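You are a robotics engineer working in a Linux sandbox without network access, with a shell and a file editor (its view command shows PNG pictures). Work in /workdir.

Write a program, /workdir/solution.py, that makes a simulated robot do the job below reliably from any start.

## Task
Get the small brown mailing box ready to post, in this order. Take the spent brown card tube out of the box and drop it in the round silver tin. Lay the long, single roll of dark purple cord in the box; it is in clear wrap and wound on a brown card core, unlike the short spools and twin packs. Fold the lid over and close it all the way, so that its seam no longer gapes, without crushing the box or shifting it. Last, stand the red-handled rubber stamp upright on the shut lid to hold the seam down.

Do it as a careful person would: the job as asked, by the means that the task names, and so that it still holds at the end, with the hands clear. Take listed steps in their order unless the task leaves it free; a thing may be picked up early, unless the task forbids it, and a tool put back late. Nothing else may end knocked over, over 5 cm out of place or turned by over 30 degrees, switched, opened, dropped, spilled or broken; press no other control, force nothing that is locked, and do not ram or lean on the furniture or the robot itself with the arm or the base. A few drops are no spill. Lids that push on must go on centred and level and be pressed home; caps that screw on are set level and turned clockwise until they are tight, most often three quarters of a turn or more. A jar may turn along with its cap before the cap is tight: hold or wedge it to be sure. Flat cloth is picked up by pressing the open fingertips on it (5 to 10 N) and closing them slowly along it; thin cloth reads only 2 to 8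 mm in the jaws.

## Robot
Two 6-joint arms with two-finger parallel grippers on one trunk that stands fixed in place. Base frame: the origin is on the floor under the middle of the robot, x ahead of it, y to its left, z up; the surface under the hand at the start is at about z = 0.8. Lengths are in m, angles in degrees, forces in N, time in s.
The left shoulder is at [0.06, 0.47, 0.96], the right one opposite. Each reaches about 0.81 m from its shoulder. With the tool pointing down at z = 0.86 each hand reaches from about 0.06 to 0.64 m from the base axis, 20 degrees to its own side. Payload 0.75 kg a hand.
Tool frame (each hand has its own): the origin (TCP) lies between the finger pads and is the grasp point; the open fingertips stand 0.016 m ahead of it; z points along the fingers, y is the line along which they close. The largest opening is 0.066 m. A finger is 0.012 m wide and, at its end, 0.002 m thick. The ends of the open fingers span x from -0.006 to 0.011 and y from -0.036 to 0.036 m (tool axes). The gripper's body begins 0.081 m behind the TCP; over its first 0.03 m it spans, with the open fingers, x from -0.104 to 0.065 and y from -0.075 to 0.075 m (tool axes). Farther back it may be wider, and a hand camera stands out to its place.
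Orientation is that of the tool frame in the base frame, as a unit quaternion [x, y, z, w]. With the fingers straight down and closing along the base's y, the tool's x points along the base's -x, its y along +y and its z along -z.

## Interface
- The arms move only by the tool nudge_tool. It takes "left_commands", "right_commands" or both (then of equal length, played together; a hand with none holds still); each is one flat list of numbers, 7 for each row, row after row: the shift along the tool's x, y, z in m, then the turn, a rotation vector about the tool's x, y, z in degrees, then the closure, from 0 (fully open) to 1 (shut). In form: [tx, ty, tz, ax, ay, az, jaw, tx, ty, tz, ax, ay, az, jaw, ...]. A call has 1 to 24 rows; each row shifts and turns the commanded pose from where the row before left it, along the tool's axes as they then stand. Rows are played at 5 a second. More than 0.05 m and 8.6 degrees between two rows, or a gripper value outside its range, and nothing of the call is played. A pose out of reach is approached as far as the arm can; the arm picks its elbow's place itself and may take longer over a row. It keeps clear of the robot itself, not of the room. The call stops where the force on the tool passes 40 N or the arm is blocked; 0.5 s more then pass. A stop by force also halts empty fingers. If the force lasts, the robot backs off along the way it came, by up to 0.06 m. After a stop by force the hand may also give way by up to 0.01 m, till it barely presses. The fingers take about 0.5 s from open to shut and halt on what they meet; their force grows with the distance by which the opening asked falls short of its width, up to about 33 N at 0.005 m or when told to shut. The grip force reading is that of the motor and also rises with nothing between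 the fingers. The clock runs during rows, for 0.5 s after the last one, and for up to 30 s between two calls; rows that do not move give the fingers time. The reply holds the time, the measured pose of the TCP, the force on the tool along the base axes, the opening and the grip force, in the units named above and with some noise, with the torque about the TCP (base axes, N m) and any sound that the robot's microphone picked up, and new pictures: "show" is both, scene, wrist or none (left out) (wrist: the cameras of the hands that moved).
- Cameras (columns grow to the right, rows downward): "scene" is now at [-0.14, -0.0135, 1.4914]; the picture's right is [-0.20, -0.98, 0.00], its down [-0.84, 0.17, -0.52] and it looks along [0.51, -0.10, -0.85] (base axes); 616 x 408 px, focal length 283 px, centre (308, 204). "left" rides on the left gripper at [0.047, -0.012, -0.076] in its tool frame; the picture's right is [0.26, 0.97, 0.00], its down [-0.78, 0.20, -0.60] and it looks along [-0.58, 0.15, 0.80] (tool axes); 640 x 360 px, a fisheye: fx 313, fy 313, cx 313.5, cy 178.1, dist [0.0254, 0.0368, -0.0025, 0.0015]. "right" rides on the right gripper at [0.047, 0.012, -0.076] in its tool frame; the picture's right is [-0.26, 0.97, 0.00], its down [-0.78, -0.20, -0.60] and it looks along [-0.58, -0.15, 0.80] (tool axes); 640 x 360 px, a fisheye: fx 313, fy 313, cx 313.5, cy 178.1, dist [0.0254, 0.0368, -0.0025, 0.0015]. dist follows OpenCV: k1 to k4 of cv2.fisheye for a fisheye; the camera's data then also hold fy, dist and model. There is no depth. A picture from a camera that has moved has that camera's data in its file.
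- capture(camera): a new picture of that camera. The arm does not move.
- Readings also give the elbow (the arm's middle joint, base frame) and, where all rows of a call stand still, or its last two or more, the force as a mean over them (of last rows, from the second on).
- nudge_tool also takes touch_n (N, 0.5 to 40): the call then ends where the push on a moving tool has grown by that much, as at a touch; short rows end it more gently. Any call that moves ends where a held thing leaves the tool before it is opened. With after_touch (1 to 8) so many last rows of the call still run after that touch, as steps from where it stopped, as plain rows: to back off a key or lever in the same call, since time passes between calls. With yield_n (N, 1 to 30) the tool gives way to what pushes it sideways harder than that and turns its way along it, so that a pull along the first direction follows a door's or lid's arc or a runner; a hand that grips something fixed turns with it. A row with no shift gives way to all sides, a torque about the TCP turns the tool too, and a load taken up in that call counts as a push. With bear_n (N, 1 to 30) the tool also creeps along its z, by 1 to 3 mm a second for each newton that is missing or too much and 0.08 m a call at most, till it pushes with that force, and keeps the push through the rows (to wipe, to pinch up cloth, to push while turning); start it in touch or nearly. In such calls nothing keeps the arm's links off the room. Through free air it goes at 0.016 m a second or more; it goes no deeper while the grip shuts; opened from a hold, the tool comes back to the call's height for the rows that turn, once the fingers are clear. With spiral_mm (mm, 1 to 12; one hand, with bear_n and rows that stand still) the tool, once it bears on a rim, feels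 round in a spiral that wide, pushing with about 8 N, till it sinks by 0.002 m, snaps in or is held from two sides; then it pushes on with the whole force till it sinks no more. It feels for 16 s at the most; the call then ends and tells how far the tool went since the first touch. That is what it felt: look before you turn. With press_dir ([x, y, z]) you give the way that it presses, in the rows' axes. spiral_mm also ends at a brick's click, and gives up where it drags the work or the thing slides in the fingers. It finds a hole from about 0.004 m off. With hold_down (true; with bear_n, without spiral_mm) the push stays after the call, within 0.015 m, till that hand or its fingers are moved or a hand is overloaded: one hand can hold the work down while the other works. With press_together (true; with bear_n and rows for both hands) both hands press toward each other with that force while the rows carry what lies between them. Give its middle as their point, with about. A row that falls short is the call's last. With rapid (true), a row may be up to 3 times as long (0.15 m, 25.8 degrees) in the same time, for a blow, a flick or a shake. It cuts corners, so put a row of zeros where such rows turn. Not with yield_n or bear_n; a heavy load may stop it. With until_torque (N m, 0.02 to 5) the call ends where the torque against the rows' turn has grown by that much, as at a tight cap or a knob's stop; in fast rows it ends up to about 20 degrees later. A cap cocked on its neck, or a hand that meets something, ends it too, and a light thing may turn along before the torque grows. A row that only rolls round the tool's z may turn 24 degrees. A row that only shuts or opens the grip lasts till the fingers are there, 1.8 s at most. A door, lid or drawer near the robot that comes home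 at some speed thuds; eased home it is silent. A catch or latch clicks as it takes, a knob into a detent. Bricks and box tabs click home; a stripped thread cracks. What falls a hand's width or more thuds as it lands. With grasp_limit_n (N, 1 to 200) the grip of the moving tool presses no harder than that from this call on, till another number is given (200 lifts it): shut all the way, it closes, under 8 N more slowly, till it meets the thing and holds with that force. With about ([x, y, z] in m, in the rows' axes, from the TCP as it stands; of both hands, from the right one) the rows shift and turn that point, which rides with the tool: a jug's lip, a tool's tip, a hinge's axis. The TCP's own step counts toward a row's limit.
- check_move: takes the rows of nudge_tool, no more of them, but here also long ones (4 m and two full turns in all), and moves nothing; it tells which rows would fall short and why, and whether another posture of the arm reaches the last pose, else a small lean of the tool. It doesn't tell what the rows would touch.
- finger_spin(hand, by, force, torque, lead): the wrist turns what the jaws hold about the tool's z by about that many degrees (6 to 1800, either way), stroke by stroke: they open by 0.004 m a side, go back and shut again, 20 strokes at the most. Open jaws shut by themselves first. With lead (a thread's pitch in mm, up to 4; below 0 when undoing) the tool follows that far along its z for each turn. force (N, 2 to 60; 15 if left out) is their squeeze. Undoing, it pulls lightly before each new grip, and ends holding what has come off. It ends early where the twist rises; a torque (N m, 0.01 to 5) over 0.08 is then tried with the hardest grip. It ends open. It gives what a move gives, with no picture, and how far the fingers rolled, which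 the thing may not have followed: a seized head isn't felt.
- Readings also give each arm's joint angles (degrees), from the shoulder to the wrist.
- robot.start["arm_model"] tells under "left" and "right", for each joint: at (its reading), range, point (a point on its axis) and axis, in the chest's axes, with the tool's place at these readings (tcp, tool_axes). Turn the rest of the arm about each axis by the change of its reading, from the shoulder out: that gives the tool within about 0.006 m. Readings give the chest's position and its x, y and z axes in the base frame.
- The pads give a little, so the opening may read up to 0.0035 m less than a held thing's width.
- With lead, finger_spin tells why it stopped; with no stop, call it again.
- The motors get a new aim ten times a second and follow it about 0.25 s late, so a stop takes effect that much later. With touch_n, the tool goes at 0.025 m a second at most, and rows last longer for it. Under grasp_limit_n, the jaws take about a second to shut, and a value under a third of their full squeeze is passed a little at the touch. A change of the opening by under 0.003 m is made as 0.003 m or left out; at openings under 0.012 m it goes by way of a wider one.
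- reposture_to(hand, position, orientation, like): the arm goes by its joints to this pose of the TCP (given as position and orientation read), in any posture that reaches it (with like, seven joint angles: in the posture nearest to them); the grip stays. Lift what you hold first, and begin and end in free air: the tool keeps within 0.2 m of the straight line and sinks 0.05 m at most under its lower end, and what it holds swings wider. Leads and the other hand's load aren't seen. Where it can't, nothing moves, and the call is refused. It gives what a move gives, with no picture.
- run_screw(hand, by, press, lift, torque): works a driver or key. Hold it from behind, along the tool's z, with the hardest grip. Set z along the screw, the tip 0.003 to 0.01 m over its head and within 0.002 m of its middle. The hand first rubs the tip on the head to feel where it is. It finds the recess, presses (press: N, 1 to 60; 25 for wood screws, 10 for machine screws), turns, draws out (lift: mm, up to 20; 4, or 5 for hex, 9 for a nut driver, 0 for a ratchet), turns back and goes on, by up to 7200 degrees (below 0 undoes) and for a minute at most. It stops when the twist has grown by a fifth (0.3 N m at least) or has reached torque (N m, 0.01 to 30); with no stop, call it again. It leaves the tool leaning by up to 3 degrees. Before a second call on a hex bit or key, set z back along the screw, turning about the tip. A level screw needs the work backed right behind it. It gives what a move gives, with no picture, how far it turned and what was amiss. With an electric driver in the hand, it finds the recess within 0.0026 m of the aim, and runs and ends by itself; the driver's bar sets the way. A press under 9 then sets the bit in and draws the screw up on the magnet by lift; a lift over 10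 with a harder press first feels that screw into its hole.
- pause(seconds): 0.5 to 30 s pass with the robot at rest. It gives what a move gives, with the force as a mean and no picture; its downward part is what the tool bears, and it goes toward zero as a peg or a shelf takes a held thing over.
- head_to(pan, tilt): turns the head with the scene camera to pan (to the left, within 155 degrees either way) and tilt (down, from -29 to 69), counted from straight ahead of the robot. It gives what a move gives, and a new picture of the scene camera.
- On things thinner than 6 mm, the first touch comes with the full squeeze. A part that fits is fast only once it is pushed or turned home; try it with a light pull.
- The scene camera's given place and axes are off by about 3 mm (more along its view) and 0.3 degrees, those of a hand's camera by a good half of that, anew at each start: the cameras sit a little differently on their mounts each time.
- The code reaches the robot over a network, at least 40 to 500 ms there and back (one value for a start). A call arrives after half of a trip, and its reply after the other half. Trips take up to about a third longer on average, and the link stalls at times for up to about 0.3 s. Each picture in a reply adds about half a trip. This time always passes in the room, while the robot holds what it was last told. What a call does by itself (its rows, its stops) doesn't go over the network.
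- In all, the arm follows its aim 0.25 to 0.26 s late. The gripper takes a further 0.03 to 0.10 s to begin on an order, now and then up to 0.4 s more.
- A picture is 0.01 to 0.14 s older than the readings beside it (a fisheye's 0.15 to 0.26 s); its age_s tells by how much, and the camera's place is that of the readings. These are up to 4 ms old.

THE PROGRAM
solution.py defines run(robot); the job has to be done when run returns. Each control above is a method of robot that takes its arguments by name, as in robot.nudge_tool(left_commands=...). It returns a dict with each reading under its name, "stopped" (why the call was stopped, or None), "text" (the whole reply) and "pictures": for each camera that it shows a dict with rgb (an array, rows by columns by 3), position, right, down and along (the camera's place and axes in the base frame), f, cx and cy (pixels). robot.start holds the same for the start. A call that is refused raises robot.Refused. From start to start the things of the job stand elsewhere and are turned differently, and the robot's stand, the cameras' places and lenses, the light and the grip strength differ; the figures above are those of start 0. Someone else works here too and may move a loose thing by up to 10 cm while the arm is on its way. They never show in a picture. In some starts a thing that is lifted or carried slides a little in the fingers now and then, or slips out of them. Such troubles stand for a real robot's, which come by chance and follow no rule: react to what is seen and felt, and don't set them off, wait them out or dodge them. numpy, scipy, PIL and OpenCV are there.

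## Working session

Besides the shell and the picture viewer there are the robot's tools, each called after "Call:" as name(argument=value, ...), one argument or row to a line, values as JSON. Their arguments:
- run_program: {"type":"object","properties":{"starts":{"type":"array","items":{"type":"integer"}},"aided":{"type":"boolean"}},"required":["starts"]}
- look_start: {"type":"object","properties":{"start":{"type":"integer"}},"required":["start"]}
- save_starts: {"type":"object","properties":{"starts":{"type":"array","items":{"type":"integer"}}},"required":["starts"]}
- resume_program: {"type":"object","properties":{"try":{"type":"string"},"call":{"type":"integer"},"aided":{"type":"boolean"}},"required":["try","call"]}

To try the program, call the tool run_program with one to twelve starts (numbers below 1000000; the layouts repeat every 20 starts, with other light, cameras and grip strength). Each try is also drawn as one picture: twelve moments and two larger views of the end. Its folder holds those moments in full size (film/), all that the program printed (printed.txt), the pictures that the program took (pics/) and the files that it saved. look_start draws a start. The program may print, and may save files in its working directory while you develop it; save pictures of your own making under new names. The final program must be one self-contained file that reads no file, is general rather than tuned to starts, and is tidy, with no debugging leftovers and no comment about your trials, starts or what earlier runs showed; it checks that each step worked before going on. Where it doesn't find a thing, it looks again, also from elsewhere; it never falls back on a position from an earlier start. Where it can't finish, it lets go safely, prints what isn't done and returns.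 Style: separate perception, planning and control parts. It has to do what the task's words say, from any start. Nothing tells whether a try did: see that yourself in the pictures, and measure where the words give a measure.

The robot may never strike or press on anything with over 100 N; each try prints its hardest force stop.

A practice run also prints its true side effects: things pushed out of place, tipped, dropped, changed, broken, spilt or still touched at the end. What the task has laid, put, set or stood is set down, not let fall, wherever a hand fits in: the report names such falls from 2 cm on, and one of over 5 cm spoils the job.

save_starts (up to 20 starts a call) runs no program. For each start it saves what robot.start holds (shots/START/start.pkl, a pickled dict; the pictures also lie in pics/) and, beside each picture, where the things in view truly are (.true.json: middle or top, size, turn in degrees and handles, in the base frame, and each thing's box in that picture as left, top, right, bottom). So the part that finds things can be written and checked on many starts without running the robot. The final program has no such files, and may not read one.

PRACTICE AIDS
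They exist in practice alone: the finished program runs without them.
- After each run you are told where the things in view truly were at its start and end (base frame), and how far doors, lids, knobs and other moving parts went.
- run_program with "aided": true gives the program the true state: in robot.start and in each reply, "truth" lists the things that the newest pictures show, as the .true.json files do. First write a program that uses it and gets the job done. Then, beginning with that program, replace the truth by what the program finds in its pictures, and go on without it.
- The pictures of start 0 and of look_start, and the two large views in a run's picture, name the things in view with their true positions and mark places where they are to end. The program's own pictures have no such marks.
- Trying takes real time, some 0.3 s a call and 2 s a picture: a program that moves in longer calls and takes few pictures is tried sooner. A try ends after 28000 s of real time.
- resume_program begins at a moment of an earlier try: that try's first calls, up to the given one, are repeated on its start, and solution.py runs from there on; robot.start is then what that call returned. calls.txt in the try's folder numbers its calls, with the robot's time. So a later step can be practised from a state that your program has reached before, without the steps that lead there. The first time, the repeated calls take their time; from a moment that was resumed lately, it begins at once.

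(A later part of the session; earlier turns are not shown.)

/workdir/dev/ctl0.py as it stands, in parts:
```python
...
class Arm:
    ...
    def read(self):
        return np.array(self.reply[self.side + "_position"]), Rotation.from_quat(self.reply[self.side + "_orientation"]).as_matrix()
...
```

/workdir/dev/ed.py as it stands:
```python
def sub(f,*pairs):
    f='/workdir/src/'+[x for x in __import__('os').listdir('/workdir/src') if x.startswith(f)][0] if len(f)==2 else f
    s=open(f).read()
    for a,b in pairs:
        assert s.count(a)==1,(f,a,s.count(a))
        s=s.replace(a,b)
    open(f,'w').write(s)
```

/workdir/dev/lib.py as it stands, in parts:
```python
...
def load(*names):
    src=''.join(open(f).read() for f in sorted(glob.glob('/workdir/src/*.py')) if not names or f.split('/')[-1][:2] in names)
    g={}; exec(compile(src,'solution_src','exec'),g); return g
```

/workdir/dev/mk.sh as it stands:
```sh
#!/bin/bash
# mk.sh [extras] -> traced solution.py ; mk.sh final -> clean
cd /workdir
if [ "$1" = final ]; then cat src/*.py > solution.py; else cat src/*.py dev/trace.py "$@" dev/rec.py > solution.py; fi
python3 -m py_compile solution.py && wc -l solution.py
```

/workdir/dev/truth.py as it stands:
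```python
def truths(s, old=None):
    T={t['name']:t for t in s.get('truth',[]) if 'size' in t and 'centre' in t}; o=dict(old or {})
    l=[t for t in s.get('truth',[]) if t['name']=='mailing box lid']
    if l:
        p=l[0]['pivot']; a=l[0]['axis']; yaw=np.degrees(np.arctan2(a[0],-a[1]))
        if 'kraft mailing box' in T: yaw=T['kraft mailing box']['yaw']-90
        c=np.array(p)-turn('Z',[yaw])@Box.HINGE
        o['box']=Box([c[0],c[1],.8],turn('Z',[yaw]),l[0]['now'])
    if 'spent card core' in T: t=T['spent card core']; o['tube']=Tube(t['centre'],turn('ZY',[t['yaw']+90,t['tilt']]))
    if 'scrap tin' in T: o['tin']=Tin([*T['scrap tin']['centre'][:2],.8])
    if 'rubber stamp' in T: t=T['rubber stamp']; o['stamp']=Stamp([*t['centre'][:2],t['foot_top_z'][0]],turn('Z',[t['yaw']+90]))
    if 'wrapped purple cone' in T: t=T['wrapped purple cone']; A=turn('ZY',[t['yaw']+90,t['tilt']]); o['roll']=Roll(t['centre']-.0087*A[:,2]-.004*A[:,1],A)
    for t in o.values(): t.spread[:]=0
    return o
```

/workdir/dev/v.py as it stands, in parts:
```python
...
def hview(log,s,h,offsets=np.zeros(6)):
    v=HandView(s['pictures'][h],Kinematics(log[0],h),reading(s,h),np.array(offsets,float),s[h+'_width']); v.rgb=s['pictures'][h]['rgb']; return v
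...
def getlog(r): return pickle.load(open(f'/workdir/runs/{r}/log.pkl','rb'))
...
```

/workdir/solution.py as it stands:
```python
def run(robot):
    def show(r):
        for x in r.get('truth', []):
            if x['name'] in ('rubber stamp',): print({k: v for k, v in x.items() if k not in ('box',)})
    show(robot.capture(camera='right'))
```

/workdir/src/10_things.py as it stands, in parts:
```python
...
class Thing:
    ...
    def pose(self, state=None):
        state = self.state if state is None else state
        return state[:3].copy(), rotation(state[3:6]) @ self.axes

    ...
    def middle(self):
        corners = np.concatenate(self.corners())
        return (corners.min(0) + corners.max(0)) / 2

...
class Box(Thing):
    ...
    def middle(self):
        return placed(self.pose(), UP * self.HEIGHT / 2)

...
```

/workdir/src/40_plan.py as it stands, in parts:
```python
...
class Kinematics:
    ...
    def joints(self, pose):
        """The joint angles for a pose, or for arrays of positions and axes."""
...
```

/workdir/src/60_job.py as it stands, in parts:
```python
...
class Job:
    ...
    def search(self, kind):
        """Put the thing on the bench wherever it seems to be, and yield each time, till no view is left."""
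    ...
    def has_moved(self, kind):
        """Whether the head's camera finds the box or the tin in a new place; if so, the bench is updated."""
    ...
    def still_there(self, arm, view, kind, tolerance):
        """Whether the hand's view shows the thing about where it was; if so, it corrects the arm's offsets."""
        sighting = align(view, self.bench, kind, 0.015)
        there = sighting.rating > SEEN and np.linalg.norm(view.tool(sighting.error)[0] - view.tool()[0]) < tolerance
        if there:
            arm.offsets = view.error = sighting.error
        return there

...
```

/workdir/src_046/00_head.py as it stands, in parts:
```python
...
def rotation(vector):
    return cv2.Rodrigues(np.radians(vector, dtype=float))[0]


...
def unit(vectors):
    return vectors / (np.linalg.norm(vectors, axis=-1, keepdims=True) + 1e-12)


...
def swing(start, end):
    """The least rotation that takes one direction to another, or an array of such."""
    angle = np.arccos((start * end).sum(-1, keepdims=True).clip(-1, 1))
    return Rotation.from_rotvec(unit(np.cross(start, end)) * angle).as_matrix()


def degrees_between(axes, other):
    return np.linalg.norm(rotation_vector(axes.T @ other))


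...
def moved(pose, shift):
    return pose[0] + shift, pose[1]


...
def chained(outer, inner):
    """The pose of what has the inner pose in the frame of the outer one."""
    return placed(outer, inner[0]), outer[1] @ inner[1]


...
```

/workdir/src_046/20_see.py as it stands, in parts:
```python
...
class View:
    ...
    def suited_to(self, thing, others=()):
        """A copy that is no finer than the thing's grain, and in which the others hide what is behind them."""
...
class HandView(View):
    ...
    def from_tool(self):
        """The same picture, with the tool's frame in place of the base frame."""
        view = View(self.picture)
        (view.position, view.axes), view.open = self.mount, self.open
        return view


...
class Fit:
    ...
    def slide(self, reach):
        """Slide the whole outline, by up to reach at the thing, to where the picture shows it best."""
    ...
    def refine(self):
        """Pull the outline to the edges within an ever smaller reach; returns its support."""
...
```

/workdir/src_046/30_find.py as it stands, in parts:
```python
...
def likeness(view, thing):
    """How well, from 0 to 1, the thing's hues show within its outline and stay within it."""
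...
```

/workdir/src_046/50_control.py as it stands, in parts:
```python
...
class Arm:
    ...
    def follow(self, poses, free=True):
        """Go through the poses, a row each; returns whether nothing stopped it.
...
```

View /workdir/dev/m.png

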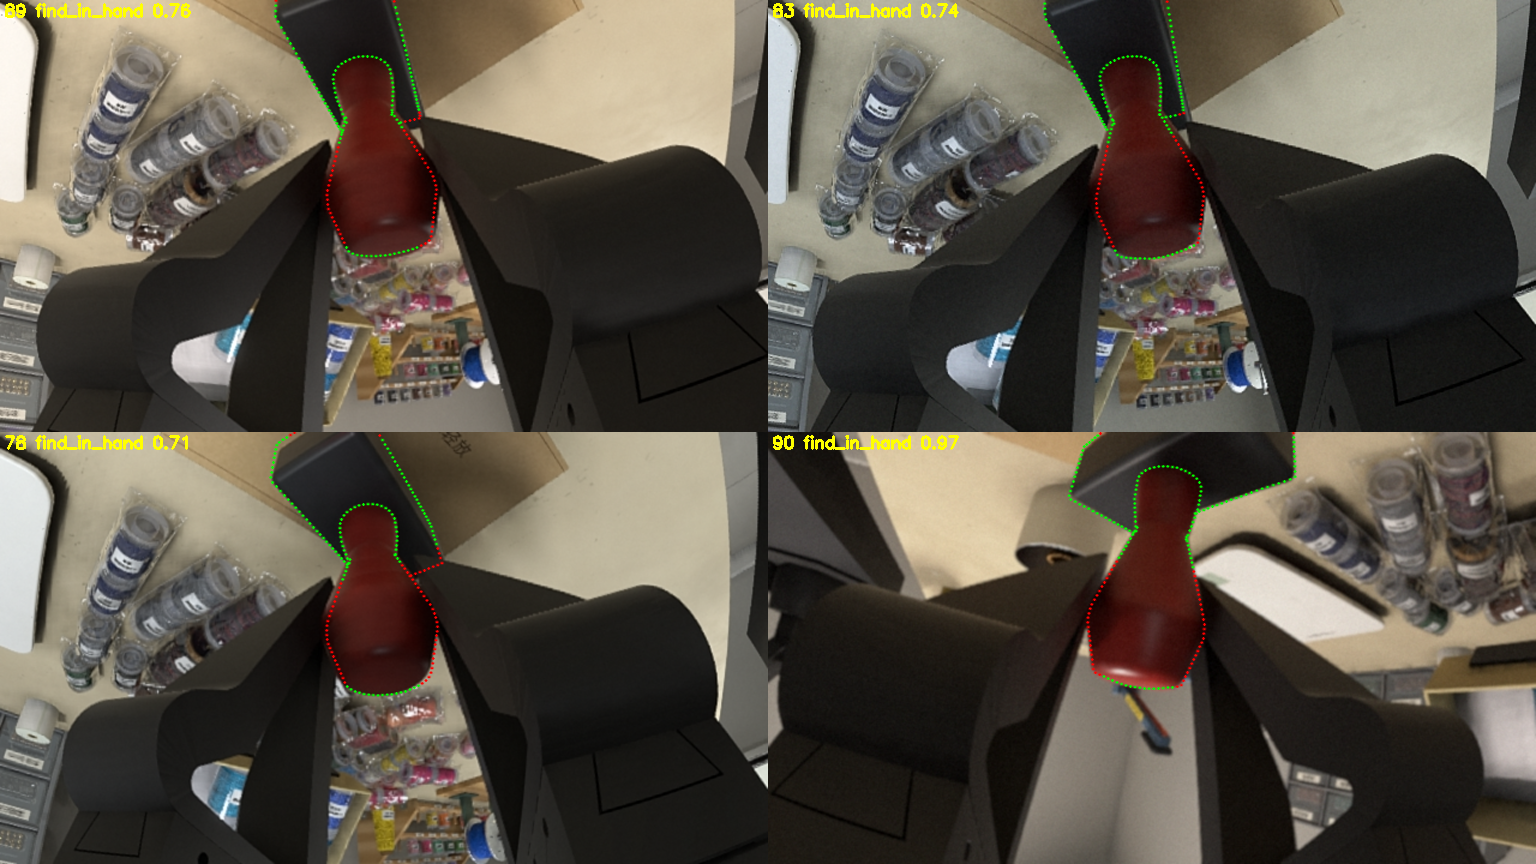

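```bash
cd /workdir/dev; cat lib.py; cat > n12.py <<'EOF'
from v import *
import glob,re,os
from multiprocessing import Pool
def cand(view,load):
    view=view.from_tool().suited_to(load); out=[]
    for pitch,shift,sp in [(0,0,1.5)]+[(p,s,6) for p in load.PITCHES for s in (0,-.015,.015)]:
        trial = load.at(*chained((np.array([shift, 0, 0]), rotation([0, pitch, 0])), load.pose()))
        trial.spread = np.array([0.008, 0.002, 0.004, 2, sp, 4])
        fit = Fit(view, trial); fit.slide(0.006)
        r = fit.refine() * likeness(view, trial)
        pz=lambda t: np.degrees(np.arctan2(-t.pose()[1][0,2],-t.pose()[1][2,2]))
        out.append((r,degrees_between(trial.pose()[1], load.pose()[1]),np.linalg.norm(trial.middle() - load.middle()),(pz(trial)-pz(load)+180)%360-180))
    return out
def one(d):
    r=d.split('/')[-1]; res=[]
    if not os.path.exists(d+'/log.pkl') or not os.path.exists(d+'/out.txt'): return res
    txt=open(d+'/out.txt').read(); log=None
    for m in re.finditer(r'(\d+) find_in_hand (Stamp|Tube)\[ *(\S+) +(\S+) +(\S+?) *\] z\[ *(\S+) +(\S+) +(\S+?) *\]',txt):
        log=log or getlog(r); i=int(m.group(1)); s=log[i]
        if 'seen' not in s or s['seen'][0][0]!='find_in_hand' or s['seen'][0][2] is None: continue
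        nm,rt,(kind,st,ax),e=s['seen'][0]; t=globals()[kind](); t.state,t.axes=st,ax
        p=np.array(list(map(float,m.groups()[2:5]))); z=unit(np.array(list(map(float,m.groups()[5:8]))))
        A=t.pose()[1]; load=t.at(p,swing(A[:,2],z)@A)
        h=list(s['pictures'])[0]
        res.append((r,i,kind,cand(hview(log,s,h),load)))
    return res
if __name__=='__main__':
    ds=[d for pre in sys.argv[1:] for d in sorted(glob.glob(f'/workdir/runs/{pre}_start*'))]
    R=sum(Pool(4).map(one,ds),[]); pickle.dump(R,open('/tmp/n12.pkl','wb'))
EOF
nproc; time python3 n12.py 031 039 040 044 045 051; python3 - <<'EOF'
import pickle,numpy as np
R=pickle.load(open('/tmp/n12.pkl','rb')); print(len(R))
for r,i,k,c in R:
    c=np.array(c); sc=c[:,0]-c[:,1]/300-4*c[:,2]; b=1+sc[1:].argmax()
    if abs(c[b,3])>3.5 or sc[b]-sc[0]>0.04: print(r,i,k,'tight %.2f p%+.0f d%.0f'%(sc[0],c[0,3],c[0,2]*1e3),'| free %.2f p%+.0f d%.0f'%(sc[b],c[b,3],c[b,2]*1e3))
EOF
```

```text
import glob
def load(*names):
    src=''.join(open(f).read() for f in sorted(glob.glob('/workdir/src/*.py')) if not names or f.split('/')[-1][:2] in names)
    g={}; exec(compile(src,'solution_src','exec'),g); return g
2
121
039_start185 17 Tube tight 0.90 p+3 d2 | free 0.80 p+4 d3
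039_start185 74 Stamp tight 0.89 p-2 d1 | free 0.94 p-2 d1
039_start194 18 Tube tight 0.84 p-0 d1 | free 0.89 p-1 d1
040_start169 78 Stamp tight 0.74 p-1 d4 | free 0.92 p+2 d3
040_start189 80 Stamp tight 0.75 p-2 d3 | free 0.94 p-2 d1
040_start194 78 Stamp tight 0.76 p+0 d2 | free 0.70 p+5 d3
044_start200 83 Stamp tight 0.35 p-1 d17 | free 0.77 p+2 d2
044_start204 19 Tube tight 0.80 p-0 d1 | free 0.89 p+0 d1
044_start209 95 Stamp tight 0.73 p-1 d4 | free 0.76 p-4 d3
045_start214 20 Tube tight 0.84 p-0 d1 | free 0.89 p-1 d1
045_start215 83 Stamp tight 0.64 p-1 d10 | free 0.72 p+12 d5
045_start218 53 Tube tight 0.71 p-1 d4 | free 0.98 p-3 d2
045_start219 117 Stamp tight 0.76 p-1 d1 | free 0.83 p+1 d0
045_start220 100 Stamp tight 0.41 p-2 d14 | free 0.80 p+1 d2
045_start223 95 Stamp tight 0.79 p+2 d2 | free 0.84 p-3 d2
051_start226 17 Tube tight 0.91 p-4 d2 | free 0.93 p-4 d2
051_start233 19 Tube tight 0.81 p+1 d2 | free 0.98 p+0 d2
051_start235 89 Stamp tight 0.90 p+0 d2 | free 0.80 p+5 d4
real	1m4.362s
user	2m3.431s
sys	0m0.746s
```

```bash
cd /workdir/dev; python3 - <<'EOF'
s=open('n12.py').read()
s=s.replace("[(0,0,1.5)]+[(p,s,6) for p in load.PITCHES for s in (0,-.015,.015)]","[(0,0,.25)]+[(p,s,1) for p in load.PITCHES for s in (0,-.015,.015)]")
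s=s.replace("[0.008, 0.002, 0.004, 2, sp, 4]","[0.008*sp, 0.002, 0.004, 2, 6*sp, 4]").replace("fit.slide(0.006)","fit.slide(0.006*sp)")
open('n12.py','w').write(s)
EOF
python3 n12.py 031 039 040 044 045 051; python3 - <<'EOF'
import pickle,numpy as np
R=pickle.load(open('/tmp/n12.pkl','rb')); print(len(R))
for r,i,k,c in R:
    c=np.array(c); sc=c[:,0]-c[:,1]/300-4*c[:,2]; b=1+sc[1:].argmax()
    if abs(c[b,3])>3.5 or sc[b]-sc[0]>0.04: print(r,i,k,'tight %.2f p%+.0f d%.0f'%(sc[0],c[0,3],c[0,2]*1e3),'| free %.2f p%+.0f d%.0f'%(sc[b],c[b,3],c[b,2]*1e3))
EOF
```

```text
121
031_start163 56 Tube tight 0.22 p-1 d7 | free 0.96 p-0 d9
039_start185 17 Tube tight 0.90 p+3 d2 | free 0.80 p+4 d3
039_start185 74 Stamp tight 0.89 p-2 d1 | free 0.94 p-2 d1
039_start194 18 Tube tight 0.82 p-0 d1 | free 0.89 p-1 d1
040_start169 78 Stamp tight 0.72 p-0 d4 | free 0.92 p+2 d3
040_start189 80 Stamp tight 0.72 p-2 d3 | free 0.94 p-2 d1
040_start194 78 Stamp tight 0.76 p+0 d2 | free 0.70 p+5 d3
044_start200 83 Stamp tight 0.34 p-0 d16 | free 0.77 p+2 d2
044_start204 19 Tube tight 0.80 p-0 d1 | free 0.89 p+0 d1
044_start209 95 Stamp tight 0.72 p-1 d4 | free 0.76 p-4 d3
045_start214 20 Tube tight 0.84 p-0 d1 | free 0.89 p-1 d1
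045_start215 83 Stamp tight 0.63 p-1 d10 | free 0.72 p+12 d5
045_start219 117 Stamp tight 0.76 p-1 d1 | free 0.83 p+1 d0
045_start220 100 Stamp tight 0.39 p-0 d13 | free 0.80 p+1 d2
045_start223 95 Stamp tight 0.80 p+2 d2 | free 0.84 p-3 d2
051_start226 17 Tube tight 0.90 p-4 d2 | free 0.93 p-4 d2
051_start233 19 Tube tight 0.81 p+1 d2 | free 0.98 p+0 d2
051_start235 89 Stamp tight 0.91 p+0 d2 | free 0.80 p+5 d4
```

```bash
cd /workdir; grep -a -h -E "align +=> S\([0-9.]+ Tin" runs/0{31,39,40,44,45,51}_start*/out.txt | python3 -c "
import sys,re,numpy as np
R=[]
for l in sys.stdin:
    r=float(re.search(r'S\((\S+)',l).group(1)); d=np.array(re.search(r'd\[([^\]]*)\]',l).group(1).split(),float); R.append((round(np.linalg.norm(d)),r))
print(len(R)); print(sorted(R)[-25:]); print(sorted(R,key=lambda x:x[1])[:15])"
grep -a -h -E "align +=> S\([0-9.]+ Box" runs/0{31,39,40,44,45,51}_start*/out.txt | python3 -c "
import sys,re,numpy as np
R=[]
for l in sys.stdin:
    r=float(re.search(r'S\((\S+)',l).group(1)); m=re.search(r'd\[([^\]]*)\]',l); d=np.array(m.group(1).split(),float) if m else np.zeros(3); R.append((round(np.linalg.norm(d)),r))
print(len(R)); print([x for x in sorted(R) if x[0]>=10 and x[1]<0.85 and x[1]>.4])"
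```

```text
119
[(5, 0.63), (5, 0.63), (5, 0.65), (5, 0.74), (5, 0.77), (5, 0.78), (5, 0.8), (5, 0.8), (5, 0.85), (5, 0.87), (6, 0.54), (6, 0.71), (6, 0.72), (6, 0.75), (6, 0.75), (6, 0.84), (7, 0.53), (7, 0.6), (7, 0.8), (9, 0.73), (11, 0.83), (12, 0.8), (13, 0.8), (14, 0.68), (14, 0.86)]
[(2, 0.42), (4, 0.47), (3, 0.47), (1, 0.48), (5, 0.51), (5, 0.51), (4, 0.51), (2, 0.52), (4, 0.52), (1, 0.52), (5, 0.52), (7, 0.53), (4, 0.53), (2, 0.53), (2, 0.53)]
478
[(10, 0.63), (10, 0.67), (10, 0.77), (10, 0.78)]
```

```bash
cd /workdir/dev; python3 - <<'EOF'
from ed import sub
sub('30',
('''    """Fit the load, whose pose is given in the tool frame, to its hand's view."""
    view, sightings = view.from_tool().suited_to(load), []
    for pitch, shift in itertools.product(load.PITCHES, (0, -0.015, 0.015)):
        trial = load.at(*chained((np.array([shift, 0, 0]), rotation([0, pitch, 0])), load.pose()))
        trial.spread = np.array([0.008, 0.002, 0.004, 2, 1 + max(load.PITCHES) / 7, 4])
        fit = Fit(view, trial)
        fit.slide(0.006)
''','''    """Fit the load, whose pose is given in the tool frame, to its hand's view; it may or may not have slid."""
    view, sightings = view.from_tool().suited_to(load), []
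    for pitch, (shift, freedom) in itertools.product(load.PITCHES, ((0, 0.25), (0, 1), (-0.015, 1), (0.015, 1))):
        trial = load.at(*chained((np.array([shift, 0, 0]), rotation([0, pitch, 0])), load.pose()))
        trial.spread = np.array([0.008 * freedom, 0.002, 0.004, 2, 6 * freedom, 4])
        fit = Fit(view, trial)
        fit.slide(0.006 * freedom)
'''))
sub('50',
('''    def play(self, rows, **options):
''','''    def sinking_way(self):
        """The way in which each joint moves as the tool sinks."""
        return np.clip((self.kinematics.joints(moved(self.pose(), -0.005 * UP)) - self.joints()) / 0.15, -1, 1)

    def play(self, rows, **options):
'''),
('''            self.way = np.clip((self.kinematics.joints(moved(self.pose(), -0.005 * UP)) - self.joints()) / 0.15, -1, 1)
            self.aim =''','''            self.way = self.sinking_way()
            self.aim ='''),
('''        """Sink by feel, by the depth and a little more at most, and press with the force."""
''','''        """Take up the shoulder's play, sink by feel by little more than the depth, and press with the force."""
        if self.way[1] < self.sinking_way()[1] - 0.2:
            self.way = self.sinking_way()
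            self.follow([self.pose()], free=False)
'''))
sub('60',
('''        return self.still_there(arm, view, kind, 0.012) or not self.has_moved(kind)
''','''        if not self.still_there(arm, view, kind, 0.012):
            if self.has_moved(kind):
                return False
            self.still_there(arm, view, kind, 0.02)
        return True
'''))
EOF
cd ..; awk 'length>120' src/*.py; bash dev/mk.sh; cat dev/trace.py | head -70
```

```text
1838 solution.py


def _trace():
    import time
    def fmt(x):
        if isinstance(x, Sighting): return 'S(%.2f %s)' % (x.rating, fmt(x.thing))
        if isinstance(x, Transfer): return 'T(%.1f %s %s -> %s %s)' % (x.cost, x.arm and x.arm.side, fmt(x.grasp), fmt(x.release), fmt(x.goal.landmark))
        if isinstance(x, Box): return 'Box%s yaw %.1f lid %.1f' % (x.state[:2].round(4), rotation_vector(x.pose()[1])[2], x.angle)
        if isinstance(x, Thing): return '%s%s z%s' % (type(x).__name__ + ('' if x.__class__ is not Roll else '^' if x.flat else '?'), x.pose()[0].round(4), x.pose()[1][:, 2].round(2))
        if isinstance(x, type): return x.__name__
        if isinstance(x, Arm): return x.side
        if isinstance(x, np.ndarray) and x.shape == (3, 3):
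            a = Rotation.from_matrix(x @ np.diag([-1., 1, -1])).as_euler('ZYX', degrees=True); return '<%d,%d,%d>' % tuple(np.round(a * [1, -1, 1]))
        if isinstance(x, np.ndarray): return str(x.round(3))
        if isinstance(x, Goal): return ''
        if isinstance(x, tuple): return '(' + ' '.join(fmt(y) for y in x) + ')'
        if isinstance(x, (float, np.floating)): return '%.3f' % x
        return str(x) if isinstance(x, (bool, np.bool_, int, str, type(None))) else ''
    def wrap(owner, name, args=True):
        f = owner[name] if isinstance(owner, dict) else getattr(owner, name)
        def g(*a, **k):
            if name == 'find': before = ([(k.__name__, x.state.copy(), x.axes) for k, x in a[1].items()], a[2].__name__, a[3], a[4], a[0].error.copy(), a[0].spread)
            t = time.process_time(); r = f(*a, **k); extra = ''
            if name in ('find', 'align') and r.error is not None and isinstance(a[0], HandView): extra = ' d%s e%s' % (((a[0].tool(r.error)[0] - a[0].tool()[0]) * 1e3).round(0), r.error.round(1))
            if name in ('find', 'align', 'find_in_hand'): REC.log[-1].setdefault('seen', []).append((name, r.rating, r.thing and (type(r.thing).__name__, r.thing.state, r.thing.axes), r.error))
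            if name == 'find': REC.log[-1].setdefault('finds', []).append(before)
            if isinstance(a[0], Arm) and not isinstance(owner, dict): extra = ' at %s w%.3f F%s s%s' % (a[0].pose()[0].round(4), a[0].width(), np.round(a[0].reply[a[0].side + '_force']), a[0].sag.round(1))
            print(' %3d %s %s => %s%s %.0fs' % (len(REC.log) - 1, name, ' '.join(filter(None, map(fmt, a))) if args else '', fmt(r), extra, time.process_time() - t)); return r
        if isinstance(owner, dict): owner[name] = g
        else: setattr(owner, name, g)
    for n in ('find', 'align'): wrap(globals(), n, False)
    for n in ('find_in_hand', 'read_label'): wrap(globals(), n)
    for n in ('plan_move', 'plan_lift', 'plan_nudge'): wrap(globals(), n, False)
    for n in ('settle', 'bear_down', 'grip', 'rise', 'feel_floor', 'go'): wrap(Arm, n)
    for n in ('travel', 'pick', 'put', 'lower', 'note_slip', 'has_moved', 'put_aside', 'set_down', 'nudge', 'tip_over'): wrap(Job, n)
    play = Arm.play
    def p(self, rows, **o):
        n = len(REC.log)
        try: return play(self, rows, **o)
        finally:
            s = REC.log[n]; snd = [l for l in s['text'].splitlines() if 'sound' in l.lower() or 'hear' in l.lower()]
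            if s['stopped'] or snd: print('! %d %s %s' % (n, s['stopped'], snd))
    Arm.play = p
_trace()
```

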